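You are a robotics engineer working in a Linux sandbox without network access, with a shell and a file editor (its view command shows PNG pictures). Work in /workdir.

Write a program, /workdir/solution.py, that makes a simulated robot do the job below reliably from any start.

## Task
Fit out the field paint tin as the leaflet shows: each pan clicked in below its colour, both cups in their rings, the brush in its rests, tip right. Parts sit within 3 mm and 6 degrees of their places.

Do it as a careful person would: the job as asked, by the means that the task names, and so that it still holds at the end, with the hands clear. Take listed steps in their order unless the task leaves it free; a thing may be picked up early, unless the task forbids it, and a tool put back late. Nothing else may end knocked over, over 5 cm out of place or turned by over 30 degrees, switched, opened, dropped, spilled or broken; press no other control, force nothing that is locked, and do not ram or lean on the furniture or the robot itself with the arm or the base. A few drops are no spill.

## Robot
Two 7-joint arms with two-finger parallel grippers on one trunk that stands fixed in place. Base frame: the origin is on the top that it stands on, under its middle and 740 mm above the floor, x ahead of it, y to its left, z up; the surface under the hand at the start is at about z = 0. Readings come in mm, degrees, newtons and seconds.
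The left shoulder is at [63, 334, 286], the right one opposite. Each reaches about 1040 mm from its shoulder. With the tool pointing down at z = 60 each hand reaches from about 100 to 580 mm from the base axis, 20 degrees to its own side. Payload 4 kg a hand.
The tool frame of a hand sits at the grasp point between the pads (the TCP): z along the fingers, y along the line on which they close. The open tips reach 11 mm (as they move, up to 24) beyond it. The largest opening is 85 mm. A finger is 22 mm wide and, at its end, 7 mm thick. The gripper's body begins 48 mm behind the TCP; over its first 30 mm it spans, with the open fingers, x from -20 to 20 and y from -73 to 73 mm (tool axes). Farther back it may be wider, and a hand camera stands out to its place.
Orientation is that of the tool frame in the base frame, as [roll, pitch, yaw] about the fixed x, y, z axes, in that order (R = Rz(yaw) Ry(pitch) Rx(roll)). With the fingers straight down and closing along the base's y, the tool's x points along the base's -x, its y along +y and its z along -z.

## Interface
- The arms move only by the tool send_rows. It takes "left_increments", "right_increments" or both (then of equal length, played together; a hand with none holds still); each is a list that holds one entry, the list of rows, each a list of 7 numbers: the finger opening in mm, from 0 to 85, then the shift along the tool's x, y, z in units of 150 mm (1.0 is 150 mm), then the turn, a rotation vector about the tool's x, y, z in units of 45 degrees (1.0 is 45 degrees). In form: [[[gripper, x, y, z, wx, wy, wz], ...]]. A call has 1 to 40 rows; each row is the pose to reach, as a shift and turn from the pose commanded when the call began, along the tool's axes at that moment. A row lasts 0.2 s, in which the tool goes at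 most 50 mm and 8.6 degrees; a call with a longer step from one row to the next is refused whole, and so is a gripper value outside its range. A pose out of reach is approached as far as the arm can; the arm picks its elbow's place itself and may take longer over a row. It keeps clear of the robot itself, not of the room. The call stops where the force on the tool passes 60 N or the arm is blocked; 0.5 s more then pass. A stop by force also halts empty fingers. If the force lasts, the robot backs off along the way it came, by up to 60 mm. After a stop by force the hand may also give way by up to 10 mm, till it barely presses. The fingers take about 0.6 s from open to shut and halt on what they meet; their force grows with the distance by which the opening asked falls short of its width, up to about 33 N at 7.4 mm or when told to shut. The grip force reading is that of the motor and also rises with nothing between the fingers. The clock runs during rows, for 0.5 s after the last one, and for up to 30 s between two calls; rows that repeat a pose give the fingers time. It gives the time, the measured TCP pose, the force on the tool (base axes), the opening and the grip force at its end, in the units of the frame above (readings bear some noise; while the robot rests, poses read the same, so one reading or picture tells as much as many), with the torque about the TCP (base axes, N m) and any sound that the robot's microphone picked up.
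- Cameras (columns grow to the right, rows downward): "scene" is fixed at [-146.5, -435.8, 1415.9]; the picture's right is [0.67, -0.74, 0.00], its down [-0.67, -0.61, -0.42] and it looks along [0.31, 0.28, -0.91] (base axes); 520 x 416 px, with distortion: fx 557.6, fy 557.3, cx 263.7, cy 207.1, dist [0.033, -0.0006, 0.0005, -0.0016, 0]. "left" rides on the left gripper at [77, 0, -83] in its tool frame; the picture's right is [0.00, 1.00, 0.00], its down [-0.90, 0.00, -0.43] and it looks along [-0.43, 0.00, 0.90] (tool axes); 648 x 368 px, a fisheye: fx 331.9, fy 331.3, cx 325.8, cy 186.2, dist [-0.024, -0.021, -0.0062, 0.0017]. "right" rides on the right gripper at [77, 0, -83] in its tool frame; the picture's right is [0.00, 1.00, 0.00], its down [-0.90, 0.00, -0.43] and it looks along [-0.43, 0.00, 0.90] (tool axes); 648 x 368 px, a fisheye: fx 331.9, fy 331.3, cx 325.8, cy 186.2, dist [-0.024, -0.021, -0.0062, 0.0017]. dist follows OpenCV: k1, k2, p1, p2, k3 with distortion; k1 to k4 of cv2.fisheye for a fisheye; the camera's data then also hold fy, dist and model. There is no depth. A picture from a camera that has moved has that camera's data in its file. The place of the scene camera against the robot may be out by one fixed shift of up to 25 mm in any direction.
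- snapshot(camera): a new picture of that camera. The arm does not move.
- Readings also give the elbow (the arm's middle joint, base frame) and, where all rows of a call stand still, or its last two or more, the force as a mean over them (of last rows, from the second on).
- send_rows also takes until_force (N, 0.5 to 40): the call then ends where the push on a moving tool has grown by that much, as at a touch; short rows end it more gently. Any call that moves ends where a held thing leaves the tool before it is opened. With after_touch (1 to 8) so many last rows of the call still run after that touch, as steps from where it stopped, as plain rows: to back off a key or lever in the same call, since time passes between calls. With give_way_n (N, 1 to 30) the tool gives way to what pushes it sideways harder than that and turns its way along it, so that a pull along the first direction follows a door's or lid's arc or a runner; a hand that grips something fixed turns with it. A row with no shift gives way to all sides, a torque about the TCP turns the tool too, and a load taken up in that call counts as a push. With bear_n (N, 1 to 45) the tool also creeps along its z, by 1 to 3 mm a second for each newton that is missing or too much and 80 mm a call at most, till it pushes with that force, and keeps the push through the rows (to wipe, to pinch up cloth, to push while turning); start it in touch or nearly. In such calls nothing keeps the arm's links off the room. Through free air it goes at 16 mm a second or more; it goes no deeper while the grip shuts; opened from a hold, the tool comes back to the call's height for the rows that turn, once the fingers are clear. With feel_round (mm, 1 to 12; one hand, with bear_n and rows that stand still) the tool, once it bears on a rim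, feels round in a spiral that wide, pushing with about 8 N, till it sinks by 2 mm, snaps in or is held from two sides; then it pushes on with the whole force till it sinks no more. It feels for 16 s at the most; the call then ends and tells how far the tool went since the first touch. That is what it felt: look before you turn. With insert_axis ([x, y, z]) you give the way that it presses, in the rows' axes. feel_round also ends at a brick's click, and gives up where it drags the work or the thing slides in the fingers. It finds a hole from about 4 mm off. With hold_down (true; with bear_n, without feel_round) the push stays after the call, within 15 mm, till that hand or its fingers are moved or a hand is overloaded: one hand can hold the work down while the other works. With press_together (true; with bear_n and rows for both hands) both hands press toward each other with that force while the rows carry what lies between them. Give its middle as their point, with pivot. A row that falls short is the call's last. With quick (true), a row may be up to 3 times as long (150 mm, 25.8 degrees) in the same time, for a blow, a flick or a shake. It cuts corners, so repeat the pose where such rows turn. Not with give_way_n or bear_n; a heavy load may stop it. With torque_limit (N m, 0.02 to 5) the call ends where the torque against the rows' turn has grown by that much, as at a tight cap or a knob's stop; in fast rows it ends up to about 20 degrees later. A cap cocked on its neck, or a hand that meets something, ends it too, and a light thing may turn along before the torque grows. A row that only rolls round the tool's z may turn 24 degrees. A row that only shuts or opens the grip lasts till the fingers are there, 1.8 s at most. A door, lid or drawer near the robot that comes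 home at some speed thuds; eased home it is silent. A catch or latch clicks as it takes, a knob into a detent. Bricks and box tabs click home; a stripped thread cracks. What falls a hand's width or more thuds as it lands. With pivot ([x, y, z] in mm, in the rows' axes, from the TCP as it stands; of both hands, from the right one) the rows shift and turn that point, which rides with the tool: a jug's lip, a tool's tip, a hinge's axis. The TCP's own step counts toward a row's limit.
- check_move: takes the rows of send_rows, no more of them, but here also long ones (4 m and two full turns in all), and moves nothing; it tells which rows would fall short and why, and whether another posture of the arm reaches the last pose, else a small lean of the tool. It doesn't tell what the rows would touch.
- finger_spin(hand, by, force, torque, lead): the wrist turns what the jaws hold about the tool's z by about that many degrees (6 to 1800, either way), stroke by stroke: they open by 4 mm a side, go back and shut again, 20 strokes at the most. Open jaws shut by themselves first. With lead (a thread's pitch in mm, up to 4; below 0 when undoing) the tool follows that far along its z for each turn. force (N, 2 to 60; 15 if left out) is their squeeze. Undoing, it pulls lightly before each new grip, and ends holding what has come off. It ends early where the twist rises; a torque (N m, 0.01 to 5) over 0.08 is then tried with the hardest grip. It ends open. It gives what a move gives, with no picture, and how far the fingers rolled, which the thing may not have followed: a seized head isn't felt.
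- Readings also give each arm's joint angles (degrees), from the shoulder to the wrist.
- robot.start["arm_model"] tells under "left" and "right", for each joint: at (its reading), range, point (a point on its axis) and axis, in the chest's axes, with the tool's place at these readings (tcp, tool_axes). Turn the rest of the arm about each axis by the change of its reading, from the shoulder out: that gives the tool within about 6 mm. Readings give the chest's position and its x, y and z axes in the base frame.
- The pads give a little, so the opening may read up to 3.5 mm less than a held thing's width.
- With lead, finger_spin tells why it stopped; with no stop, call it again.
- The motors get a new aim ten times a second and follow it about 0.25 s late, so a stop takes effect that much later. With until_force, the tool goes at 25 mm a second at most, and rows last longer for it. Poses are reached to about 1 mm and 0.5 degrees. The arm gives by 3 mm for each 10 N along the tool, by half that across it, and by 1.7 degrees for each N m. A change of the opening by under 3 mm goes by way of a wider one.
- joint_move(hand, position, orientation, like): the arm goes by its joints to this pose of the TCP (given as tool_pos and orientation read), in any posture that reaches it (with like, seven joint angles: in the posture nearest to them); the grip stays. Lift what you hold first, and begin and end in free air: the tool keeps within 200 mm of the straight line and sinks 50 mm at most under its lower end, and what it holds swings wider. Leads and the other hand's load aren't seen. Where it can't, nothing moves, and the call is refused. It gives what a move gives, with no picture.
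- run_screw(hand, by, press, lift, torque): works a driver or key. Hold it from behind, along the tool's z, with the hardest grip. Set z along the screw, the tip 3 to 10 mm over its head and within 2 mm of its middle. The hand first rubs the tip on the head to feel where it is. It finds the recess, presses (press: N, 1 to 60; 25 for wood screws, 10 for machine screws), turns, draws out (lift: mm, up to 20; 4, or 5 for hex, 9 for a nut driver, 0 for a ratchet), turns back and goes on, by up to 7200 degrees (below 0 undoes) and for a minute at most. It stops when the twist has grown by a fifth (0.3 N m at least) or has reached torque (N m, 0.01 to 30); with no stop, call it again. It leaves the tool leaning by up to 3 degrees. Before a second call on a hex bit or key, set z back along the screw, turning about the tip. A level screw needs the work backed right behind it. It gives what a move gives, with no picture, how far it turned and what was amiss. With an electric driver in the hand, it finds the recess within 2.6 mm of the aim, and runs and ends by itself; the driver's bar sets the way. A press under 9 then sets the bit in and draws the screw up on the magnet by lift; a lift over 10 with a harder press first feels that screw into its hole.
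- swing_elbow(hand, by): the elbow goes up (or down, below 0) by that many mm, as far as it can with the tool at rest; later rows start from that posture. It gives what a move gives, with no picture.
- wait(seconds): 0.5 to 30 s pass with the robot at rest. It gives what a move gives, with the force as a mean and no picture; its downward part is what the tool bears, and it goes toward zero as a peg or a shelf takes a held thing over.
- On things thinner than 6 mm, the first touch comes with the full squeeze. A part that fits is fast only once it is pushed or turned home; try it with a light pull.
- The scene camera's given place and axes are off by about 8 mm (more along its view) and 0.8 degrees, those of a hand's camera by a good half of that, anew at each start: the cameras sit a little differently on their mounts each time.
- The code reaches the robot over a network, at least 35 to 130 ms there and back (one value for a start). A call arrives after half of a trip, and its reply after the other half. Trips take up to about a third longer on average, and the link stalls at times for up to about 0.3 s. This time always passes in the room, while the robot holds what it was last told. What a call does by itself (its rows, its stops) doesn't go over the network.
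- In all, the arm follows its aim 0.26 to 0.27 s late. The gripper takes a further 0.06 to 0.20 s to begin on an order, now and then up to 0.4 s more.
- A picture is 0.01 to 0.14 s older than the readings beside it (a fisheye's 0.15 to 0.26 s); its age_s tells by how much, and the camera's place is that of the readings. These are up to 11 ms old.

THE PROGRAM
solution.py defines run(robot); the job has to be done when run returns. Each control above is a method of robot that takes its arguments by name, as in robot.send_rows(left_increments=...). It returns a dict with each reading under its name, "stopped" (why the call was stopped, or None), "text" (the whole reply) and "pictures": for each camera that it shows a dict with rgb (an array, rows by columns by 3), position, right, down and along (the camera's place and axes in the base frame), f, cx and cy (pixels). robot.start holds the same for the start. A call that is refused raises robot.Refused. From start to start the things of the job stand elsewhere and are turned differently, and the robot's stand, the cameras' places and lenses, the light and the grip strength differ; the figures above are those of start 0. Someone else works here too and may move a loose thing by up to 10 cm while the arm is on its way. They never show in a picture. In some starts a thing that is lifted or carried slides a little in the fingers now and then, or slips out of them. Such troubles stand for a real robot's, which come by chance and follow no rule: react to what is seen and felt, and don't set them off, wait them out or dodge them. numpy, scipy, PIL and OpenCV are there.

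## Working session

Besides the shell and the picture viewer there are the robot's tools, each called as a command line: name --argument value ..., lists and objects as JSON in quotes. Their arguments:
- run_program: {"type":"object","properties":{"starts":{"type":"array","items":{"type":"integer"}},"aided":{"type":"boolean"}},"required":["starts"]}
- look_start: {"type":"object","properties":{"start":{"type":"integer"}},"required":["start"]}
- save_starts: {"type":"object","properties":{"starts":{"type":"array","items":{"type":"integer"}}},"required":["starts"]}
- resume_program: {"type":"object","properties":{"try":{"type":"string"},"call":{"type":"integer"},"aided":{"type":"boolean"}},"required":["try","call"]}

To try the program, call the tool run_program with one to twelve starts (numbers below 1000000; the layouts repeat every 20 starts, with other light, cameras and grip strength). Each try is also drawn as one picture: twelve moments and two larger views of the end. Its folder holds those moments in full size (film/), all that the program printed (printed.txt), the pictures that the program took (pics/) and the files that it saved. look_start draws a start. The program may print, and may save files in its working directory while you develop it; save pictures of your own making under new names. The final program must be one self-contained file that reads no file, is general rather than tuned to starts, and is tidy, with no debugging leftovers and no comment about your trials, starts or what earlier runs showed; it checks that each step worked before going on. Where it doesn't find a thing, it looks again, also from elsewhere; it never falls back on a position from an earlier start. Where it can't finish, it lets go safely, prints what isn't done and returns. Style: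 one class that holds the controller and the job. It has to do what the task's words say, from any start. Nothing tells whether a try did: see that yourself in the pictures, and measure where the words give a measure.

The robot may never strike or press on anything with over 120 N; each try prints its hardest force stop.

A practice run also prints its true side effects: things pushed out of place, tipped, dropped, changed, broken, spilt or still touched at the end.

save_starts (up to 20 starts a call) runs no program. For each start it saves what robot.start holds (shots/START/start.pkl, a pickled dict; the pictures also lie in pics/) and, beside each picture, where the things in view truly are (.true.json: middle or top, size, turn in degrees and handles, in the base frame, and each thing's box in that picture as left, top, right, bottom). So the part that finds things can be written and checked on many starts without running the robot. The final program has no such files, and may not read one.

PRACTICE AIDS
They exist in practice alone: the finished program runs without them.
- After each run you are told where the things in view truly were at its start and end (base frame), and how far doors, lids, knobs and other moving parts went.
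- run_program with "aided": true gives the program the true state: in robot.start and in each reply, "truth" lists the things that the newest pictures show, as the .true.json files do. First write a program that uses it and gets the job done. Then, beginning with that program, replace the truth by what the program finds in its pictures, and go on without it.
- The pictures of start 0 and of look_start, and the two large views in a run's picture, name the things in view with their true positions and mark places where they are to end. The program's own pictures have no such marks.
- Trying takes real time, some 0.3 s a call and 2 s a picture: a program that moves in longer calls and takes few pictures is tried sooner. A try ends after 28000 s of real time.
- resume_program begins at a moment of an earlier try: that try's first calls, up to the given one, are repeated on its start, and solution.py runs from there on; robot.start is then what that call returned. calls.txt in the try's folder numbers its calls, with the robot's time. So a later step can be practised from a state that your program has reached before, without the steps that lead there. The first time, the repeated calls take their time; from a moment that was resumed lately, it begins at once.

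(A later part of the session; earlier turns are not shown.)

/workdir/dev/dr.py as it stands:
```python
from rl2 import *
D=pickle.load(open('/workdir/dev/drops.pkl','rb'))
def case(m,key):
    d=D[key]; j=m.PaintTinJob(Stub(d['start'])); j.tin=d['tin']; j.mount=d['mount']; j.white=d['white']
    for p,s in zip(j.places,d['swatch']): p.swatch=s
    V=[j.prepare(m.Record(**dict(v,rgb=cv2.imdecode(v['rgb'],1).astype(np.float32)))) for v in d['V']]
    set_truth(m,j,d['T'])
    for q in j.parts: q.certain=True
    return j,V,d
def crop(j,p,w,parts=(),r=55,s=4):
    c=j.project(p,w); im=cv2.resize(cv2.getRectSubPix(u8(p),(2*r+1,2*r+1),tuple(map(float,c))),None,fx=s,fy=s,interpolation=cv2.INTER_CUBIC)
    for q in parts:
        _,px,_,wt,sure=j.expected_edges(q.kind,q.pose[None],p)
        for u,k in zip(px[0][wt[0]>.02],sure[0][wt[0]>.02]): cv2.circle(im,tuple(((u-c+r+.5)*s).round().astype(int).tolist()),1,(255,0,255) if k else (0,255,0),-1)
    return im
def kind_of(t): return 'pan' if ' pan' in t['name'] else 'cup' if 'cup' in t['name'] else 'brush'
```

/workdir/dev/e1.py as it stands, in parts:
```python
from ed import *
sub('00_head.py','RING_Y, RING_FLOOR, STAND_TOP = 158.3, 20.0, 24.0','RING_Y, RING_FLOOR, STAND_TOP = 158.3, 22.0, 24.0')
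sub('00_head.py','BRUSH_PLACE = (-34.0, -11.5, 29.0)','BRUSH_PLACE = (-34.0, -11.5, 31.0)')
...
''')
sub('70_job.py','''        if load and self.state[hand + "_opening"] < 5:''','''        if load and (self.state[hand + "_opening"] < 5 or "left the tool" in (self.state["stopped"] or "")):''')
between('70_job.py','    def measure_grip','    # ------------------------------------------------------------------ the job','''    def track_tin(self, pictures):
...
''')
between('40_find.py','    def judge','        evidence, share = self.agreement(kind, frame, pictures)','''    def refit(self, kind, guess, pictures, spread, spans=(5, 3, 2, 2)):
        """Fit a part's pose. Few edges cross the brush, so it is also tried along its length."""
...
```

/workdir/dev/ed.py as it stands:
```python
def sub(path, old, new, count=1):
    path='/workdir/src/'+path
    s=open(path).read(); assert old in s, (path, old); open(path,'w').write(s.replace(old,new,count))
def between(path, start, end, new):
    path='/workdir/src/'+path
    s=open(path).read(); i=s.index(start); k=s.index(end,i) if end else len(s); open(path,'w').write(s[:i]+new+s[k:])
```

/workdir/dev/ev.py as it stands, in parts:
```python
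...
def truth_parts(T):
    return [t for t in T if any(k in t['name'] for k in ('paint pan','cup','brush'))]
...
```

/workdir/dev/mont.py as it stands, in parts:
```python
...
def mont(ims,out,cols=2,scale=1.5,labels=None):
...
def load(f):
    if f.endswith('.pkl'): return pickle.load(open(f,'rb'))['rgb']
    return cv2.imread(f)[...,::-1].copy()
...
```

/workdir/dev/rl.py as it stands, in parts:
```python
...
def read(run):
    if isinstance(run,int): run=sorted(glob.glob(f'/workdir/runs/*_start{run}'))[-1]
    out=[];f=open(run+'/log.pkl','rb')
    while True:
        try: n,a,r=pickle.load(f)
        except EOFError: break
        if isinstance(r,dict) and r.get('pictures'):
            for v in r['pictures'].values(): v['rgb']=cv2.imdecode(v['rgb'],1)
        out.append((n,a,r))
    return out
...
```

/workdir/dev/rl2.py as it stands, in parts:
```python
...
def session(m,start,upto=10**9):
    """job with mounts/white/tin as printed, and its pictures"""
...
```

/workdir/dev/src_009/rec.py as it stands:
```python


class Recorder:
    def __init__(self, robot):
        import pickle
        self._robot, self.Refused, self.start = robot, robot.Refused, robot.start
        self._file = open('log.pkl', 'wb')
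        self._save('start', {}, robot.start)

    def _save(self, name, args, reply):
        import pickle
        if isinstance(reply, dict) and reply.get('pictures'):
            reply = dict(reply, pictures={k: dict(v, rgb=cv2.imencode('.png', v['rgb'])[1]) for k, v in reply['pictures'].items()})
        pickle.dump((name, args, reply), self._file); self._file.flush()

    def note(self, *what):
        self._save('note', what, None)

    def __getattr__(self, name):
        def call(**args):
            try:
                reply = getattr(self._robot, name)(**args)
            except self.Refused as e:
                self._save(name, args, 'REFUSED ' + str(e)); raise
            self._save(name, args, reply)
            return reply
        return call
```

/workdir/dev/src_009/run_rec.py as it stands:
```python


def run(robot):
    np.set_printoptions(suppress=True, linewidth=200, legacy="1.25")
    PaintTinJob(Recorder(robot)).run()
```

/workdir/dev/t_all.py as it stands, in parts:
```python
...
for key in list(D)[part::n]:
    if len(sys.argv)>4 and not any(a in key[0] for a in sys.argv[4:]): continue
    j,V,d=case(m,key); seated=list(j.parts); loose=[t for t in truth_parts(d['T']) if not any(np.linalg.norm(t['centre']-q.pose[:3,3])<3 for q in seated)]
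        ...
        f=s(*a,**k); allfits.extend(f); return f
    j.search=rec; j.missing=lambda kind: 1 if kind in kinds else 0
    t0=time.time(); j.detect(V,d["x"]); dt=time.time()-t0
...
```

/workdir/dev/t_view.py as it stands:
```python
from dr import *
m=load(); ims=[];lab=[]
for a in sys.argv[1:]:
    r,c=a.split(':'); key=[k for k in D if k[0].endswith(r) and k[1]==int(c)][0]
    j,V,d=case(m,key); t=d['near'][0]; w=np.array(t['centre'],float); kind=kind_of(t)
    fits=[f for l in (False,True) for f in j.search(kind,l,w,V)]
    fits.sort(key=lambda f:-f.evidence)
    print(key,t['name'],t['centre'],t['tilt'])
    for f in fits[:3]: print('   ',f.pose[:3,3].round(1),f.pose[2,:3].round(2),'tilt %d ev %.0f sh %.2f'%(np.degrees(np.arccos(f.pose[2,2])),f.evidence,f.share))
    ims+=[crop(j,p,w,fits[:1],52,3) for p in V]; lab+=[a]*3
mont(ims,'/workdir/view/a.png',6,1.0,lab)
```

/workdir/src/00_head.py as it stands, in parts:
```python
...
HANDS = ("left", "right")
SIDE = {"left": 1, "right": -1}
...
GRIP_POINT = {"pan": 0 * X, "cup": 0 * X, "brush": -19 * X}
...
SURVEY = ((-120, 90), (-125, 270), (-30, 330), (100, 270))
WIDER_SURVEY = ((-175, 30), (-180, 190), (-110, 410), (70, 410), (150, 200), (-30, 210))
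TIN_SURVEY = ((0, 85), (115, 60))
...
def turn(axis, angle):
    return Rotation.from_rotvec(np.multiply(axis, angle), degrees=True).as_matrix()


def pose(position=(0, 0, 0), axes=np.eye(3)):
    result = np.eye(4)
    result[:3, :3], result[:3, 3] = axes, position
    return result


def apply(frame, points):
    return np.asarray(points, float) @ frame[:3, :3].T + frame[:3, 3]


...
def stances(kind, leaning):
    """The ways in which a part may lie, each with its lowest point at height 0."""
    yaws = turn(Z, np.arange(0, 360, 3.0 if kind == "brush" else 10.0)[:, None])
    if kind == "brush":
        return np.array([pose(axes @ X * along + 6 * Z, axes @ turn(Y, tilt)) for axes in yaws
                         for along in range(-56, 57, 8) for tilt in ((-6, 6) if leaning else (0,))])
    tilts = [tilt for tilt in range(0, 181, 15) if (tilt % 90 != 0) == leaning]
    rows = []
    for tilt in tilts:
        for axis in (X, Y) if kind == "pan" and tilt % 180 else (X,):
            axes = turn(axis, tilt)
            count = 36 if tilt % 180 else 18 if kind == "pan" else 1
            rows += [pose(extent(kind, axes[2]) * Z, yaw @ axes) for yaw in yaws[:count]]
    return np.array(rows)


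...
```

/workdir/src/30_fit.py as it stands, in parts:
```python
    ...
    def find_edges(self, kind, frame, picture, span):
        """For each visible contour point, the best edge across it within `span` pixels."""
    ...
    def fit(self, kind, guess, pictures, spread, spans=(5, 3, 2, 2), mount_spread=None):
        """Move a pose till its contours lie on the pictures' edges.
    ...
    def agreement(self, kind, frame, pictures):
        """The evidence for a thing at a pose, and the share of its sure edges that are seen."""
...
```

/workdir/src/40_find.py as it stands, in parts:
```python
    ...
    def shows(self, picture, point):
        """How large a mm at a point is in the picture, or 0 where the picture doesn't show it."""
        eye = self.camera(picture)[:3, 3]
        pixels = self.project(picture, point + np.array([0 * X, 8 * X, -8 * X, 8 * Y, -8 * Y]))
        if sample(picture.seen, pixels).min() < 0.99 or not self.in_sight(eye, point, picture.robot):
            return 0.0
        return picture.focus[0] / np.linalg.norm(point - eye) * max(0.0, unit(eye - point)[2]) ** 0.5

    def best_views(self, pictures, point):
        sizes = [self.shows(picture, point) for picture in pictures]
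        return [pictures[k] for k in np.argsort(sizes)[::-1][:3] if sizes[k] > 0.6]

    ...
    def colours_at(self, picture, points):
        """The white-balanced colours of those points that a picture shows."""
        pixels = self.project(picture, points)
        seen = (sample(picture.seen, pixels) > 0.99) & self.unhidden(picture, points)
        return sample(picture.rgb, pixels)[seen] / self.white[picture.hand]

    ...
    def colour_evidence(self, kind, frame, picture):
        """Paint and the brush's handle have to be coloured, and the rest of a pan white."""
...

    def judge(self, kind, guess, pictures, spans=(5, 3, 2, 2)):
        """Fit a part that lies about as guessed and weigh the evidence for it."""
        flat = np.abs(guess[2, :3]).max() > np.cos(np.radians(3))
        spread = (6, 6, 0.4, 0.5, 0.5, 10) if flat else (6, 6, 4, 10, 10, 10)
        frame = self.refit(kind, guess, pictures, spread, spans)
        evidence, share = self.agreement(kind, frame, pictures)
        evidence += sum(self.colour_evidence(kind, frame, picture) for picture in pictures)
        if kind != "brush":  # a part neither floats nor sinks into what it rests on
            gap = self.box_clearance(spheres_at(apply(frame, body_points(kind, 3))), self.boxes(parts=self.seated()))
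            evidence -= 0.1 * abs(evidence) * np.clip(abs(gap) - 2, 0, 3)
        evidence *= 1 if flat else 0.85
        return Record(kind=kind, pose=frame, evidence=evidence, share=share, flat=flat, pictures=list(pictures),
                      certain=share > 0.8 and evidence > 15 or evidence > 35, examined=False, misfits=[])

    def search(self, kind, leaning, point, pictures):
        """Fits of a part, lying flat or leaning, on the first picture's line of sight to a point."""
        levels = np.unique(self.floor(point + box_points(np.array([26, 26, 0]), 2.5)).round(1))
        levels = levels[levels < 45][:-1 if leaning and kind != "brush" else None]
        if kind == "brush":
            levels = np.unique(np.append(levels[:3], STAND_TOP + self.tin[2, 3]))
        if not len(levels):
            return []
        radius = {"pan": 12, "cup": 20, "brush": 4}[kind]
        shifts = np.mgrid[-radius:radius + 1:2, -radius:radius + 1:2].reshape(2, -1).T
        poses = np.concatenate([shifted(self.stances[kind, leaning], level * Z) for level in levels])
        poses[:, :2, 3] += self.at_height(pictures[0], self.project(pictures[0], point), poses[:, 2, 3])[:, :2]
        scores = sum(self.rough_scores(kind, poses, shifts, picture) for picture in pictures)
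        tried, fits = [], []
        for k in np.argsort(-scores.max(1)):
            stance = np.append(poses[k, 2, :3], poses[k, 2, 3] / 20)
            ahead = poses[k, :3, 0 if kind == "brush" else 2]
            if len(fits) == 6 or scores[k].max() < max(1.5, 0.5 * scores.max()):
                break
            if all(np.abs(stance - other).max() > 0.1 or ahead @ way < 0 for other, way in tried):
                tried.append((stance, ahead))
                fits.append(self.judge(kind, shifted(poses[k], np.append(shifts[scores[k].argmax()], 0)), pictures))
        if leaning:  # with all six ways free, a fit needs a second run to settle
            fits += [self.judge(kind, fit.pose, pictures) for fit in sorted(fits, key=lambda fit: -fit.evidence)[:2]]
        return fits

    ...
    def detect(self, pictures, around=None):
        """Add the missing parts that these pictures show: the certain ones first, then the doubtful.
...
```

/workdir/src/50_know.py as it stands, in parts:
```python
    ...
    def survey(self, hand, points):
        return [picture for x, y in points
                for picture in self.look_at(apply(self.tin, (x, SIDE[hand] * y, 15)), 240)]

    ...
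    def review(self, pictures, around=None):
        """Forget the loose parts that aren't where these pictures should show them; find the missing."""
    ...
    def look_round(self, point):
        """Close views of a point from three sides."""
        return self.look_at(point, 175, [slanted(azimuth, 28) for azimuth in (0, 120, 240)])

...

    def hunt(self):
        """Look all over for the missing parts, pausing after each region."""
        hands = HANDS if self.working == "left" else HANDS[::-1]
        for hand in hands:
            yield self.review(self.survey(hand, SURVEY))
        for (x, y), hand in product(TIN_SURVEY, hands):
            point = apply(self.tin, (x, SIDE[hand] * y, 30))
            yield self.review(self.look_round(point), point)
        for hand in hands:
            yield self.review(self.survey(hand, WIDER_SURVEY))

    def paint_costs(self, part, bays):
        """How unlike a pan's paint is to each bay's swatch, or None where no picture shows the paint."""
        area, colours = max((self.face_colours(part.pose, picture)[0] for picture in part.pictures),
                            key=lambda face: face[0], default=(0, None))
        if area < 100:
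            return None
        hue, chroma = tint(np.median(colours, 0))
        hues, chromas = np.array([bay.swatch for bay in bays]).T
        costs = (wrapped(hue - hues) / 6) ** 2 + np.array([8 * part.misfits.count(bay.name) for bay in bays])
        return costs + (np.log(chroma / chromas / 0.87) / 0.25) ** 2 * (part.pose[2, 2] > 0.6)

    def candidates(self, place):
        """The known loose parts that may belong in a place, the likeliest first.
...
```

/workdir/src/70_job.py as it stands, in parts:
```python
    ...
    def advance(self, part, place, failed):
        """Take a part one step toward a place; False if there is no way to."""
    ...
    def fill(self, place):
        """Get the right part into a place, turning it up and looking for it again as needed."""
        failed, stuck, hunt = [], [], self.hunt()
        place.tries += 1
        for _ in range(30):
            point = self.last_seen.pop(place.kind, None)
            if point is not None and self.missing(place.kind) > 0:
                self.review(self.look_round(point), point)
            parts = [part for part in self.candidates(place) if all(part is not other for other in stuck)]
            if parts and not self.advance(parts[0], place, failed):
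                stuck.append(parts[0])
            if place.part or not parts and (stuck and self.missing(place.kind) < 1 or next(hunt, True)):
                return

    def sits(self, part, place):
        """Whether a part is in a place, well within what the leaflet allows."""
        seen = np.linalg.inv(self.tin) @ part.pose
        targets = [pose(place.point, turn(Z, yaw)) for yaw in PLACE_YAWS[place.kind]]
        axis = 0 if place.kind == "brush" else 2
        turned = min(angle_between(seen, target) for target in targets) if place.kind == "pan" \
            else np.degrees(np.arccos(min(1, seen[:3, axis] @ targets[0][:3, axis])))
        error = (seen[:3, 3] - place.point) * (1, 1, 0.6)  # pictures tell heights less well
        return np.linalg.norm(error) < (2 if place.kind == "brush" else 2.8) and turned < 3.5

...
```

```bash
cd /workdir/dev; cat > t_b3.py <<'E'
from dr import *
m=load(); m.trace=lambda *a:None
for key in [k for k in D if k[0]=='012t103']:
    j,V,d=case(m,key)
    t=[t for t in truth_parts(d['T']) if 'brush' in t['name']]
    print(key,d['x'].round(),t)
    for p in V:
        hp=m.apply(j.tin,np.array([[58+dx,y,34] for y in range(-100,100,5) for dx in (0,)]))
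        c=j.colours_at(p,hp)
        if len(c): print('  hinge',np.median(c,0).round(), len(c))
    for f in sorted([f for l in (False,True) for f in j.search('brush',l,np.array(t[0]['centre'],float),V)],key=lambda f:-f.evidence)[:3]:
        print('  fit',f.pose[:3,3].round(),f.pose[:3,0].round(2),round(f.evidence),round(f.share,2),[np.median(j.colours_at(p,m.apply(f.pose,np.arange(-65,25,3.0)[:,None]*m.X+2*m.Z)),0).round() for p in V])
E
time python3 t_b3.py 2>&1 | tail -50
```

```text
('012t103', 113) [ 317. -220.   23.] [{'name': 'pocket brush', 'centre': [316.0, -221.0, 35.0], 'size': [12.0, 12.0, 153.0], 'yaw': -160.0, 'tilt': 88, 'foot_top_z': [25.0, 46.0]}]
  hinge [49. 49. 51.] 40
  hinge [23. 22. 19.] 33
  hinge [36. 34. 33.] 36
  fit [ 302. -182.   33.] [-0.33  0.94 -0.04] 60 0.75 [array([115.,  83.,  56.], dtype=float32), array([190., 145., 103.], dtype=float32), array([117.,  85.,  58.], dtype=float32)]
  fit [ 302. -182.   33.] [-0.33  0.94 -0.04] 59 0.75 [array([115.,  83.,  56.], dtype=float32), array([190., 145., 103.], dtype=float32), array([118.,  85.,  58.], dtype=float32)]
  fit [ 302. -182.   33.] [-0.34  0.94 -0.02] 55 0.72 [array([115.,  83.,  56.], dtype=float32), array([189., 145., 104.], dtype=float32), array([117.,  85.,  57.], dtype=float32)]
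('012t103', 135) [ 287. -185.   23.] [{'name': 'pocket brush', 'centre': [315.0, -171.0, 33.0], 'size': [12.0, 12.0, 153.0], 'yaw': -20.0, 'tilt': 90, 'foot_top_z': [25.0, 41.0]}]
  hinge [51. 52. 53.] 40
  hinge [27. 27. 24.] 39
  hinge [33. 32. 32.] 39
  fit [ 314. -171.   32.] [ 0.35  0.94 -0.  ] 65 0.75 [array([216., 172., 126.], dtype=float32), array([211., 173., 132.], dtype=float32), array([203., 160., 117.], dtype=float32)]
  fit [ 300. -209.   32.] [-0.35 -0.94  0.  ] 51 0.67 [array([233., 187., 141.], dtype=float32), array([216., 177., 136.], dtype=float32), array([206., 162., 119.], dtype=float32)]
  fit [ 312. -169.   27.] [0.35 0.94 0.  ] 49 0.66 [array([233., 188., 142.], dtype=float32), array([107.,  77.,  52.], dtype=float32), array([112.,  80.,  53.], dtype=float32)]
('012t103', 157) [ 264. -190.   23.] [{'name': 'pocket brush', 'centre': [293.0, -219.0, 35.0], 'size': [12.0, 12.0, 153.0], 'yaw': 93.0, 'tilt': 88, 'foot_top_z': [27.0, 43.0]}]
  hinge [40. 37. 34.] 19
  hinge [29. 28. 26.] 31
  hinge [24. 23. 22.] 19
  fit [ 292. -219.   34.] [-0.58 -0.81  0.02] 62 0.72 [array([238., 193., 148.], dtype=float32), array([198., 156., 118.], dtype=float32), array([120.,  86.,  59.], dtype=float32)]
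  fit [ 317. -185.   33.] [ 0.59  0.81 -0.02] 48 0.64 [array([239., 193., 146.], dtype=float32), array([195., 159., 117.], dtype=float32), array([120.,  87.,  58.], dtype=float32)]
  fit [ 320. -180.   32.] [ 0.58  0.81 -0.04] 47 0.63 [array([236., 189., 143.], dtype=float32), array([201., 163., 123.], dtype=float32), array([119.,  86.,  57.], dtype=float32)]
('012t103', 179) [ 293. -211.   23.] [{'name': 'pocket brush', 'centre': [314.0, -239.0, 36.0], 'size': [12.0, 12.0, 153.0], 'yaw': -155.0, 'tilt': 84, 'foot_top_z': [20.0, 52.0]}]
  hinge [57. 56. 58.] 40
  hinge [29. 28. 27.] 38
  hinge [28. 27. 24.] 35
  fit [ 314. -238.   35.] [ 0.59 -0.8   0.1 ] 57 0.75 [array([113.,  82.,  55.], dtype=float32), array([216., 168., 124.], dtype=float32), array([118.,  85.,  57.], dtype=float32)]
  fit [ 314. -238.   35.] [ 0.59 -0.8   0.1 ] 56 0.74 [array([114.,  83.,  55.], dtype=float32), array([218., 169., 124.], dtype=float32), array([118.,  84.,  57.], dtype=float32)]
  fit [ 285. -199.   30.] [-0.59  0.8  -0.11] 48 0.7 [array([113.,  81.,  54.], dtype=float32), array([222., 172., 126.], dtype=float32), array([115.,  82.,  56.], dtype=float32)]
('012t103', 188) [ 363. -175.   22.] [{'name': 'pocket brush', 'centre': [314.0, -239.0, 36.0], 'size': [12.0, 12.0, 153.0], 'yaw': -155.0, 'tilt': 84, 'foot_top_z': [20.0, 52.0]}]
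  hinge [126. 126. 126.] 40
  hinge [39. 35. 31.] 33
  hinge [47. 44. 41.] 40
  fit [ 289. -205.   31.] [-0.59  0.8  -0.1 ] 36 0.67 [array([134.,  97.,  66.], dtype=float32), array([207., 166., 126.], dtype=float32), array([115.,  83.,  55.], dtype=float32)]
  fit [ 288. -205.   30.] [-0.59  0.8  -0.1 ] 35 0.66 [array([134.,  97.,  66.], dtype=float32), array([208., 167., 127.], dtype=float32), array([115.,  83.,  56.], dtype=float32)]
  fit [ 289. -204.   31.] [-0.59  0.8  -0.1 ] 35 0.65 [array([134.,  97.,  66.], dtype=float32), array([206., 165., 125.], dtype=float32), array([115.,  83.,  56.], dtype=float32)]
('012t103', 197) [ 314. -131.   28.] [{'name': 'pocket brush', 'centre': [314.0, -239.0, 36.0], 'size': [12.0, 12.0, 153.0], 'yaw': -155.0, 'tilt': 84, 'foot_top_z': [20.0, 52.0]}]
  hinge [77. 77. 78.] 40
  hinge [44. 42. 40.] 40
  hinge [75. 75. 78.] 40
  fit [ 314. -238.   36.] [ 0.59 -0.8   0.1 ] 44 0.79 [array([166., 125.,  93.], dtype=float32), array([235., 199., 157.], dtype=float32), array([166., 126.,  92.], dtype=float32)]
  fit [ 314. -238.   36.] [ 0.59 -0.8   0.1 ] 44 0.78 [array([166., 126.,  93.], dtype=float32), array([235., 199., 157.], dtype=float32), array([166., 126.,  91.], dtype=float32)]
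  fit [ 314. -238.   36.] [ 0.59 -0.8   0.1 ] 44 0.78 [array([166., 126.,  93.], dtype=float32), array([234., 199., 157.], dtype=float32), array([166., 126.,  91.], dtype=float32)]
real	0m14.924s
user	0m13.585s
sys	0m1.538s
```

```bash
cd /workdir/dev; (time python3 t_all.py 0 2 brush 012 > /tmp/a0.txt 2>&1 &) ; time python3 t_all.py 1 2 brush 012; sleep 5; cat /tmp/a0.txt; grep -n "" /workdir/runs/012*103/printed.txt | tail -30
```

```text
103 135 58s TRUE pocket t90: brush [10, -41, 32] t0 ev 67 sh 0.77 err 1.1 | ghost brush [60, -30, 28] t0 ev 38 sh 0.75 ACCEPTED
103 179 91s TRUE pocket t84: MISSED brush [10, -109, 35] t5 ev 55 sh 0.73 | ghost brush [-20, -68, 29] t5 ev 44 sh 0.67 ACCEPTED
103 197 105s | ghost brush [59, 45, 28] t0 ev 24 sh 0.71 ACCEPTED
103 113 91s TRUE pocket t88: MISSED brush [12, -92, 34] t2 ev 62 sh 0.71 | ghost brush [-2, -52, 33] t1 ev 55 sh 0.72 ACCEPTED
103 157 63s TRUE pocket t88: brush [-12, -89, 33] t1 ev 62 sh 0.72 err 1.5 | ghost brush [-61, 36, 22] t0 ev 17 sh 0.73 
103 188 75s | ghost brush [59, -52, 24] t0 ev 19 sh 0.84 ACCEPTED
39:A brush slipped out of the right hand.
40:  fit brush [ 292. -219.   33.] [0. 0. 1.] 3 61 0.71
41:plan brush 399.7 right None [ 292. -219.   33.] [0. 0. 1.] lean 1 cost -5
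42:  confirm [0.1 0.1 0.3] 0.2 24 0.75
43:DROP brush [ -4. -93.  99.] 436.5
44:A brush slipped out of the right hand.
45:  fit brush [ 364. -152.   27.] [-0.  0.  1.] 3 22 0.67
46:  fit brush [ 364. -160.   27.] [-0.  0.  1.] 3 25 0.67
47:  fit brush [ 364. -170.   27.] [-0.  0.  1.] 3 22 0.64
48:  fit brush [ 364. -170.   27.] [-0.  0.  1.] 3 21 0.63
49:  fit brush [ 363. -222.   24.] [ 0. -0.  1.] 3 19 0.62
50:  fit brush [ 363. -176.   24.] [0. 0. 1.] 3 22 0.81
51:examine brush [ 363. -176.   24.] [([363.0, -160.0, 25.0], [0.1, -0.0, 1.0], 5, 0.48), ([363.0, -160.0, 26.0], [0.1, -0.0, 1.0], 4, 0.46)]
52:  fit brush [ 362. -169.   24.] [-0.  0.  1.] 3 20 0.89
53:no plan brush [[  -0.01   -1.     -0.    362.43]
54: [   1.     -0.01    0.   -168.54]
55: [  -0.      0.      1.     24.28]
56: [   0.      0.      0.      1.  ]]
57:inspect ('left cup', 0.96, [0.5, -0.1, -0.4]) ('right cup', 0.97, [1.5, -1.0, -0.6]) [('right cup', 0.97, [1.5, -1.0, -0.6])]
58:no plan brush [[  -0.01   -1.     -0.    362.43]
59: [   1.     -0.01    0.   -168.54]
60: [  -0.      0.      1.     24.28]
61: [   0.      0.      0.      1.  ]]
62:inspect ('left cup', 0.96, [0.4, 0.1, -0.4]) ('right cup', 0.96, [1.2, -1.3, -0.6]) [('right cup', 0.96, [1.2, -1.3, -0.6])]
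63:no plan brush [[  -0.01   -1.     -0.    362.43]
64: [   1.     -0.01    0.   -168.54]
65: [  -0.      0.      1.     24.28]
66: [   0.      0.      0.      1.  ]]
67:inspect ('left cup', 0.95, [0.6, -0.1, -0.2]) ('right cup', 0.95, [1.4, -1.1, -0.4]) [('right cup', 0.95, [1.4, -1.1, -0.4])]
68:Not in place: pan 1, pan 2, pan 3, pan 4, pan 5, pan 6, pan 7, pan 8, pan 9, brush.
real	3m50.849s
user	3m31.216s
sys	0m16.941s

real	4m15.228s
user	3m54.118s
sys	0m17.767s
```

```bash
cd /workdir/dev; python3 t_view.py 103:179 103:188 103:197
```

```text
('012t103', 179) pocket brush [314.0, -239.0, 36.0] 84
    [ 313.6 -238.1   35. ] [ 0.1  -0.    0.99] tilt 5 ev 57 sh 0.75
    [ 313.7 -238.2   34.9] [ 0.1  -0.    0.99] tilt 5 ev 56 sh 0.74
    [ 284.9 -199.4   29.9] [-0.11  0.    0.99] tilt 6 ev 48 sh 0.70Traceback (most recent call last):
  File "/workdir/dev/t_view.py", line 5, in <module>
    j,V,d=case(m,key); t=d['near'][0]; w=np.array(t['centre'],float); kind=kind_of(t)
                         ~~~~~~~~~^^^
IndexError: list index out of range
```

```bash
cd /workdir/dev; ls ../runs; cat > t_b4.py <<'E'
from dr import *
m=load(); m.trace=lambda *a:None
import os
for run in sorted(glob.glob('/workdir/runs/0[01]*')):
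    if not os.path.exists(run+'/log.pkl') or int(os.path.basename(run)[:3])<7: continue
    try: j,P=session(m,run,60)
    except Exception as e: print(run,'ERR',repr(e)[:80]); continue
    t=[t for p in P if p.truth for t in truth_parts(p.truth) if 'brush' in t['name']]
    if not t: print(run,'no brush'); continue
    w=np.array(t[0]['centre'],float); V=j.best_views(P,w)
    f=max(j.search('brush',False,w,V),key=lambda f:f.evidence,default=None)
    if not f: print(run,'nofit'); continue
    out=[]
    for p in [p for p in P if j.shows(p,w)>.6][:6]:
        c=j.colours_at(p,m.apply(f.pose,np.arange(-65,25,3.0)[:,None]*m.X+2*m.Z))
        if len(c): out.append('%s %.2f'%(np.median(c,0).round().astype(int).tolist(),np.median(np.ptp(c,axis=1)/(c.max(1)+10))))
    print(os.path.basename(run),round(f.evidence),round(f.share,2),out,flush=True)
E
time python3 t_b4.py
```

```text
002_start14
003_start3
004_start5
005_start5
006_start3
007_start102
007_start107
007_start108
007_start113
007_start114
007_start119
008_start112
009_start102
009_start107
009_start112
009_start114
010_start107
010_start108
010_start111
010_start114
011_start112
011_start117
012_start103
/workdir/runs/007_start102 ERR IndexError('invalid index to scalar variable.')
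/workdir/runs/007_start107 ERR IndexError('invalid index to scalar variable.')
/workdir/runs/007_start108 ERR IndexError('invalid index to scalar variable.')
/workdir/runs/007_start113 ERR IndexError('invalid index to scalar variable.')
/workdir/runs/007_start114 ERR IndexError('invalid index to scalar variable.')
/workdir/runs/007_start119 ERR IndexError('invalid index to scalar variable.')
009_start102 46 0.9 ['[194, 158, 127] 0.35', '[138, 101, 71] 0.45', '[226, 189, 145] 0.35', '[205, 165, 122] 0.39', '[170, 136, 99] 0.40', '[162, 118, 83] 0.46']
009_start112 47 0.85 ['[190, 152, 121] 0.37', '[132, 99, 69] 0.44', '[204, 158, 113] 0.43', '[216, 185, 145] 0.33', '[210, 168, 124] 0.39', '[190, 149, 113] 0.37']
010_start107 44 0.87 ['[215, 173, 133] 0.37', '[133, 97, 63] 0.49', '[221, 182, 133] 0.39', '[213, 171, 125] 0.39', '[146, 110, 76] 0.45', '[151, 109, 74] 0.49']
010_start108 49 0.85 ['[178, 136, 101] 0.41', '[138, 100, 68] 0.47', '[213, 165, 120] 0.42', '[251, 209, 164] 0.34', '[228, 185, 138] 0.37', '[145, 111, 76] 0.45']
010_start111 46 0.85 ['[166, 130, 96] 0.40', '[139, 103, 72] 0.45', '[202, 154, 110] 0.43', '[209, 168, 125] 0.38', '[199, 157, 117] 0.40', '[181, 142, 110] 0.40']
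010_start114 45 0.86 ['[165, 127, 89] 0.43', '[134, 96, 65] 0.49', '[207, 159, 115] 0.43', '[229, 195, 149] 0.35', '[212, 166, 124] 0.39', '[221, 177, 138] 0.35']
011_start112 46 0.84 ['[187, 154, 113] 0.38', '[129, 95, 67] 0.45', '[205, 159, 114] 0.43', '[217, 186, 144] 0.33', '[209, 171, 128] 0.37', '[173, 135, 95] 0.43']
011_start117 44 0.9 ['[171, 131, 94] 0.41', '[107, 77, 50] 0.49', '[172, 135, 99] 0.40', '[190, 154, 118] 0.34', '[122, 92, 63] 0.45', '[185, 147, 110] 0.36']
012_start103 51 0.85 ['[175, 139, 97] 0.41', '[133, 96, 65] 0.46', '[214, 162, 115] 0.44', '[221, 187, 145] 0.35', '[181, 139, 102] 0.40', '[167, 128, 90] 0.44']
numpy/_core/fromnumeric.py:3860: RuntimeWarning: Mean of empty slice.
  return _methods._mean(a, axis=axis, dtype=dtype,
numpy/_core/_methods.py:144: RuntimeWarning: invalid value encountered in scalar divide
  ret = ret.dtype.type(ret / rcount)

real	0m14.953s
user	0m14.116s
sys	0m0.948s
```

```bash
cd /workdir/dev; cat > e2.py <<'E'
from ed import *
sub('00_head.py',"for along in range(-56, 57, 8)","for along in range(-72, 73, 8)")
sub('40_find.py',"""        evidence += sum(self.colour_evidence(kind, frame, picture) for picture in pictures)
        if kind != "brush":  # a part neither floats nor sinks into what it rests on
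            gap""","""        colour = sum(self.colour_evidence(kind, frame, picture) for picture in pictures)
        evidence += colour
        if kind == "brush":  # the hinge and other dark lines have its outline, but not its colour
            share *= colour >= 0
        else:  # a part neither floats nor sinks into what it rests on
            gap""")
sub('40_find.py',"""        tried, fits = [], []
""","""        tried, fits, same_way = [], [], 0.9 if kind == "brush" else 0
""")
sub('40_find.py',"or ahead @ way < 0 for other","or ahead @ way < same_way for other")
between('50_know.py','    def hunt(self):','    def paint_costs','''    def hunt(self):
        """Look all over, region by region: its pictures, and their middle if they are of the tin."""
        hands = HANDS if self.working == "left" else HANDS[::-1]
        for hand in hands:
            yield self.survey(hand, SURVEY), None
        for (x, y), hand in product(TIN_SURVEY, hands):
            point = apply(self.tin, (x, SIDE[hand] * y, 30))
            yield self.look_round(point), point
        for hand in hands:
            yield self.survey(hand, WIDER_SURVEY), None

''')
between('70_job.py','            parts = [part for part in self.candidates(place)','    def sits','''            parts = [part for part in self.candidates(place) if all(part is not other for other in stuck)]
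            if not parts:
                region = next(hunt, None)
                if region is None:
                    return
                self.review(*region)
            elif not self.advance(parts[0], place, failed):
                stuck.append(parts[0])
                parts[0].certain = False  # what can't be gripped may be no part at all
            elif place.part:
                return

''')
E
python3 e2.py; cd ..; ./build.sh rec.py run_rec.py; cd dev; sed -i 's/j.missing=lambda kind: 1 if kind in kinds else 0/j.missing=lambda kind: (1 if kind in kinds else 0) if len(sys.argv)<6 else int(kind in kinds and not any(q.kind==kind and q.certain for q in j.parts[len(seated):]))/; s/not any(a in key\[0\] for a in sys.argv\[4:\])/sys.argv[4] not in key[0]/' t_all.py; (time python3 t_all.py 0 2 brush 012 x > /tmp/a0.txt 2>&1 &) ; time python3 t_all.py 1 2 brush 012 x; sleep 25; cat /tmp/a0.txt
```

```text
103 135 1s TRUE pocket t90: brush [10, -41, 32] t0 ev 67 sh 0.77 err 1.1 | ghost - 
103 179 30s TRUE pocket t84: MISSED brush [10, -110, 32] t1 ev 30 sh 0.52 | ghost brush [-14, -76, 30] t1 ev 28 sh 0.51 ACCEPTED
103 197 27s | ghost brush [59, 44, 28] t0 ev 22 sh 0.70 
103 113 11s TRUE pocket t88: MISSED brush [13, -91, 32] t0 ev 35 sh 0.54 | ghost brush [-2, -52, 33] t1 ev 55 sh 0.72 ACCEPTED
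103 157 6s TRUE pocket t88: brush [-12, -89, 33] t1 ev 62 sh 0.72 err 1.5 | ghost brush [-59, 36, 23] t0 ev 9 sh 0.00 
103 188 18s | ghost brush [58, -30, 24] t0 ev 21 sh 0.92 ACCEPTED
real	0m35.850s
user	0m32.875s
sys	0m2.470s

real	0m58.928s
user	0m54.399s
sys	0m3.739s
```

```bash
cd /workdir/dev; cat > e2.py <<'E'
from ed import *
sub('40_find.py',"share *= colour >= 0","share *= colour > 0")
sub('40_find.py',"def judge(self, kind, guess, pictures, spans=(5, 3, 2, 2)):","def judge(self, kind, guess, pictures, spans=(5, 3, 2, 2), free=False):")
sub('40_find.py',"        flat = np.abs(guess[2, :3]).max()","        flat = not free and np.abs(guess[2, :3]).max()")
between('40_find.py',"        if leaning:  # with all six","        return fits",'''        guesses = [fit.pose for fit in sorted(fits, key=lambda fit: -fit.evidence)[:2]]
        if kind == "brush":  # it may lie across things, and its handle fits nearly as well end for end
            guesses += [guess @ pose(2 * GRIP_POINT[kind], turn(Z, 180)) for guess in guesses]
        if leaning or kind == "brush":  # with all six ways free, a fit needs a second run to settle
            fits += [self.judge(kind, guess, pictures, free=kind == "brush") for guess in guesses]
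''')
E
python3 e2.py; cd ..; ./build.sh rec.py run_rec.py; cd dev;  (time python3 t_all.py 0 2 brush 012 x > /tmp/a0.txt 2>&1 &) ; time python3 t_all.py 1 2 brush 012 x; sleep 15; cat /tmp/a0.txt
```

```text
103 135 1s TRUE pocket t90: brush [10, -41, 32] t0 ev 67 sh 0.77 err 1.1 | ghost - 
103 179 13s TRUE pocket t84: brush [10, -109, 34] t4 ev 42 sh 0.63 err 1.7 | ghost brush [116, -128, 23] t4 ev -4 sh 0.00 
103 197 30s | ghost brush [59, 44, 28] t0 ev 22 sh 0.00 
103 113 7s TRUE pocket t88: MISSED brush [13, -91, 31] t0 ev 31 sh 0.52 | ghost brush [-2, -52, 32] t1 ev 46 sh 0.71 ACCEPTED
103 157 7s TRUE pocket t88: brush [-12, -89, 33] t1 ev 62 sh 0.72 err 1.5 | ghost brush [-59, 36, 23] t0 ev 9 sh 0.00 
real	0m45.421s
user	0m41.826s
sys	0m2.993s
```

```bash
cd /workdir/dev; cat /tmp/a0.txt; cat > t_b5.py <<'E'
from dr import *
m=load()
key=('012t103',int(sys.argv[1]))
j,V,d=case(m,key); s=j.search
def rec(kind,leaning,point,pics):
    f=s(kind,leaning,point,pics); print('search',leaning,point.round())
    for q in f: print('    ',q.pose[:3,3].round(1),q.pose[:3,0].round(2),round(q.evidence),round(q.share,2),q.flat)
    return f
j.search=rec; n=len(j.parts); j.missing=lambda kind: int(kind=='brush' and len(j.parts)==n)
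j.detect(V,d['x'])
f=j.parts[-1]
mont([crop(j,p,np.array(d['near'][0]['centre'],float),[f],150,2) for p in V],'/workdir/view/a.png',3,1.0,['']*3)
E
python3 t_b5.py 113 | tail -32
```

```text
103 113 7s TRUE pocket t88: MISSED brush [13, -91, 31] t0 ev 31 sh 0.52 | ghost brush [-2, -52, 32] t1 ev 46 sh 0.71 ACCEPTED
103 157 7s TRUE pocket t88: brush [-12, -89, 33] t1 ev 62 sh 0.72 err 1.5 | ghost brush [-59, 36, 23] t0 ev 9 sh 0.00 
     [ 312.1 -200.1   39.5] [ 0.44 -0.9   0.03] -22 0.23 False
     [ 335.3 -217.6   28. ] [-0.   -1.    0.03] -17 0.0 False
search False [ 287. -227.   22.]
search False [ 351. -226.   22.]
     [ 361.4 -143.1   28. ] [ 0.09  1.   -0.  ] -23 0.0 True
     [ 358.4 -147.1   32.3] [ 0.1   0.99 -0.01] -39 0.0 True
     [ 363.1 -128.5   26.5] [ 0.06  1.   -0.04] -3 0.0 False
     [ 358.4 -147.    32.6] [ 0.1   1.   -0.01] -32 0.0 False
     [ 359.9 -170.    27.6] [-0.07 -1.    0.03] -16 0.0 False
     [ 354.1 -190.5   33.7] [-0.09 -1.    0.  ] -41 0.0 False
search False [ 313. -255.   22.]
     [ 323.5 -257.4   24.7] [ 1.  0. -0.] -6 0.0 True
     [ 299.8 -182.2   30.2] [-0.2   0.98 -0.  ] -14 0.0 True
     [ 308.7 -221.7   28. ] [ 0.21 -0.98 -0.02] -12 0.3 True
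     [ 362.9 -256.6   30.7] [-1.    0.06 -0.  ] -30 0.0 True
     [ 317.1 -253.5   30.2] [1. 0. 0.] -18 0.0 True
     [ 358.9 -258.4   24.1] [-1.    0.06 -0.  ] -26 0.0 True
     [ 323.6 -257.3   25. ] [ 1.    0.   -0.01] -7 0.0 False
     [ 308.6 -221.5   27.7] [ 0.22 -0.98 -0.03] -7 0.33 False
     [ 274.4 -257.7   24.6] [-1.   -0.01 -0.01] -15 0.0 False
     [ 299.9 -182.    29. ] [-0.21  0.98  0.05] -7 0.33 False
search False [ 331. -254.   22.]
     [ 317.1 -220.7   31.6] [ 0.35 -0.94 -0.  ] 31 0.52 True
     [ 302.3 -179.7   28.7] [-0.37  0.93 -0.  ] 14 0.41 True
     [ 315.8 -257.6   24.3] [1. 0. 0.] -10 0.0 True
     [ 313.8 -212.5   32. ] [ 0.35 -0.94  0.  ] 21 0.45 True
     [ 317.8 -224.2   24.1] [ 0.33 -0.94  0.01] 26 0.49 True
     [ 316.9 -220.9   32.3] [ 0.35 -0.94 -0.01] 31 0.55 False
     [ 317.  -222.4   23.8] [ 0.33 -0.94  0.02] 23 0.5 False
     [ 302.  -181.6   32.6] [-0.34  0.94 -0.02] 46 0.71 False
     [ 303.  -182.1   23. ] [-0.33  0.95 -0.01] 25 0.53 False
  fit brush [ 302. -182.   33.] [-0.  0.  1.] 3 46 0.71
```

View /workdir/view/a.png

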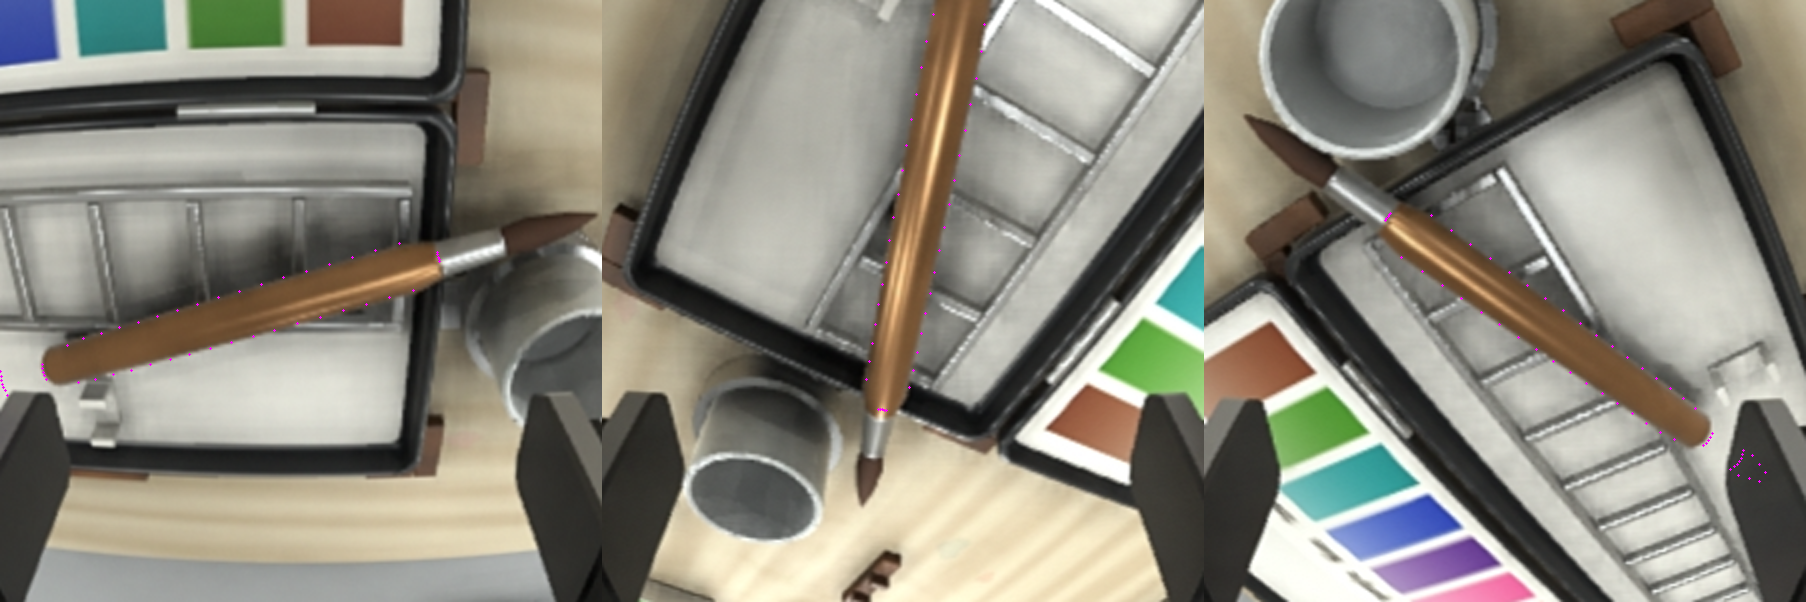

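```bash
cd /workdir/dev; cat > t_b6.py <<'E'
from dr import *
m=load()
key=('012t103',int(sys.argv[1]))
j,V,d=case(m,key); w=np.array(d['near'][0]['centre'],float)
fits=[f for l in (False,True) for f in j.search('brush',l,w,V)]
f0=max(fits,key=lambda f:f.evidence)
g=f0.pose@m.pose(-38*m.X,m.turn(m.Z,180))
f=j.judge('brush',g,V,free=True)
for q in (f0,f):
    print(q.pose[:3,3].round(1),q.pose[:3,0].round(3),q.evidence,q.share)
    for p in V:
        e=j.find_edges('brush',q.pose,p,3); loc=m.apply(np.linalg.inv(q.pose),e.points)
        print('   ',j.agreement('brush',q.pose,[p]),j.colour_evidence('brush',q.pose,p))
        if q is f: print('     ',[(int(a),round(float(o),1),round(float(s),1)) for a,o,s in zip(loc[:,0],e.offset,e.strength)])
mont([crop(j,p,w,[f],150,2) for p in V],'/workdir/view/a.png',3,1.0,['']*3)
E
python3 t_b6.py 113 | tail -32
```

```text
[ 302.  -181.6   32.8] [-0.34  0.94 -0.02] 54.95819063687563 0.7187780669799786
    (np.float64(3.0114837067362448), np.float64(0.45481959587747134)) 4.0
    (np.float64(19.37431852058205), np.float64(0.7997390711156388)) 4.0
    (np.float64(20.572388409557334), np.float64(0.8993214963085976)) 4.0
[ 315.8 -220.7   34.4] [ 0.33 -0.94  0.04] 54.179056500228256 0.7174036134772486
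    (np.float64(8.36037590023114), np.float64(0.5435957262960713)) 4.0
      [(-69, -1.0, 1.0), (-62, -0.1, 1.0), (-56, -1.5, 1.0), (-51, -1.3, 1.0), (-44, -1.0, 1.0), (-38, -1.3, 1.0), (-33, -1.0, 1.0), (-27, -0.8, 1.0), (-20, -0.6, 1.0), (-14, -0.7, 1.0), (-8, -0.6, 1.0), (-3, -1.5, 1.0), (3, 1.3, 1.0), (9, -0.7, 1.0), (15, -1.1, 0.2), (21, -1.2, 0.4), (27, -1.0, 0.2), (54, -1.1, 0.0), (59, -0.6, 0.3), (64, 0.4, 1.0), (69, 1.3, 1.0), (-68, -0.7, 1.0), (-62, -2.1, 0.8), (-56, 2.6, 1.0), (-51, -0.8, 1.0), (-45, -1.5, 0.7), (-39, -1.6, 0.9), (-32, -1.6, 0.6), (-27, -1.4, 0.6), (-21, -1.1, 0.8), (-15, -1.2, 0.9), (-8, -1.3, 0.9), (-2, -1.6, 0.7), (3, -1.3, 0.4), (9, -0.9, 0.4), (15, -0.6, 0.9), (21, -1.1, 0.7), (27, -0.0, 0.4), (54, 0.4, 1.0), (59, 0.9, 1.0), (64, 1.6, 1.0), (69, 2.2, 1.0), (34, 1.1, 1.0), (34, 0.5, 1.0), (34, 2.1, 1.0), (34, 2.7, 1.0), (34, 2.7, 1.0), (51, -0.0, 1.0), (51, -0.4, 1.0), (51, -0.3, 1.0), (51, 0.1, 1.0), (51, 0.3, 1.0), (-76, 1.4, 1.0), (-76, 1.5, 1.0), (-76, 1.5, 1.0), (-76, 1.6, 1.0), (-76, 1.2, 1.0)]
    (np.float64(24.090652781095564), np.float64(0.8385237105859272)) 4.0
      [(-68, -1.1, 1.0), (-62, -0.6, 1.0), (-57, -0.8, 1.0), (-50, -0.5, 1.0), (-45, -0.6, 1.0), (-39, -0.4, 1.0), (-32, -0.9, 1.0), (-26, 0.1, 1.0), (-20, -2.5, 0.0), (-15, -1.3, 1.0), (-9, -1.3, 1.0), (-3, -0.5, 1.0), (3, -0.4, 1.0), (9, -0.2, 1.0), (15, -0.4, 1.0), (21, -0.7, 0.6), (27, -3.3, 0.0), (54, -0.0, 1.0), (59, -0.5, 1.0), (64, 0.3, 1.0), (69, 1.0, 1.0), (-68, 0.3, 1.0), (-63, -1.4, 1.0), (-56, -0.6, 1.0), (-50, -0.9, 1.0), (-44, -0.9, 1.0), (-39, -0.8, 1.0), (-33, -0.5, 1.0), (-26, -0.8, 1.0), (-20, -0.3, 1.0), (-15, -0.5, 1.0), (-9, -0.7, 1.0), (-3, -1.1, 1.0), (3, -0.6, 1.0), (9, -0.6, 1.0), (15, -0.8, 1.0), (21, -0.7, 1.0), (27, -1.2, 1.0), (54, -0.2, 1.0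), (59, -0.3, 1.0), (64, 0.6, 1.0), (69, 1.5, 1.0), (34, 0.5, 1.0), (34, 0.4, 1.0), (34, 0.0, 1.0), (34, 0.6, 1.0), (34, 0.6, 1.0), (51, 0.0, 1.0), (51, 0.1, 1.0), (51, -0.0, 1.0), (51, -0.3, 1.0), (51, -0.4, 1.0), (-77, -2.7, 1.0), (-77, -2.8, 1.0), (-77, -3.0, 1.0), (-77, -2.9, 1.0), (-77, 2.7, 0.5)]
    (np.float64(19.28903778953007), np.float64(0.7479257652209178)) 4.0
      [(-68, -1.6, 1.0), (-63, -2.2, 1.0), (-56, -2.0, 1.0), (-50, -1.9, 1.0), (-45, -1.5, 1.0), (-39, -1.5, 1.0), (-32, -1.5, 1.0), (-26, -1.9, 1.0), (-20, -1.7, 1.0), (-15, -1.2, 1.0), (-9, -0.7, 1.0), (-2, -0.7, 1.0), (3, -1.0, 1.0), (9, -0.6, 1.0), (15, -0.4, 1.0), (21, -0.2, 1.0), (27, -0.3, 0.7), (54, -0.3, 1.0), (59, -1.9, 1.0), (64, 0.4, 1.0), (69, 1.9, 1.0), (-69, -1.9, 1.0), (-62, -1.2, 1.0), (-56, -0.7, 1.0), (-50, -0.9, 1.0), (-44, -0.8, 1.0), (-39, -1.0, 1.0), (-33, -0.6, 1.0), (-26, -0.7, 1.0), (-20, -0.6, 1.0), (-15, -0.3, 1.0), (-9, -0.6, 1.0), (-3, -0.6, 1.0), (3, -0.8, 1.0), (9, -0.5, 1.0), (15, -0.7, 1.0), (21, -0.8, 1.0), (27, 0.3, 1.0), (54, -0.4, 1.0), (59, 0.1, 1.0), (64, 0.7, 1.0), (69, 1.9, 1.0), (34, 2.7, 1.0), (34, -2.9, 0.0), (34, -2.6, 0.4), (34, 0.8, 0.3), (34, 2.9, 1.0), (51, -0.7, 1.0), (51, -0.9, 1.0), (51, -0.8, 1.0), (51, -0.5, 1.0), (51, -0.5, 1.0), (-76, 0.7, 1.0), (-76, 0.9, 1.0), (-76, 0.8, 1.0), (-76, 0.9, 1.0), (-76, 0.6, 1.0)]
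```

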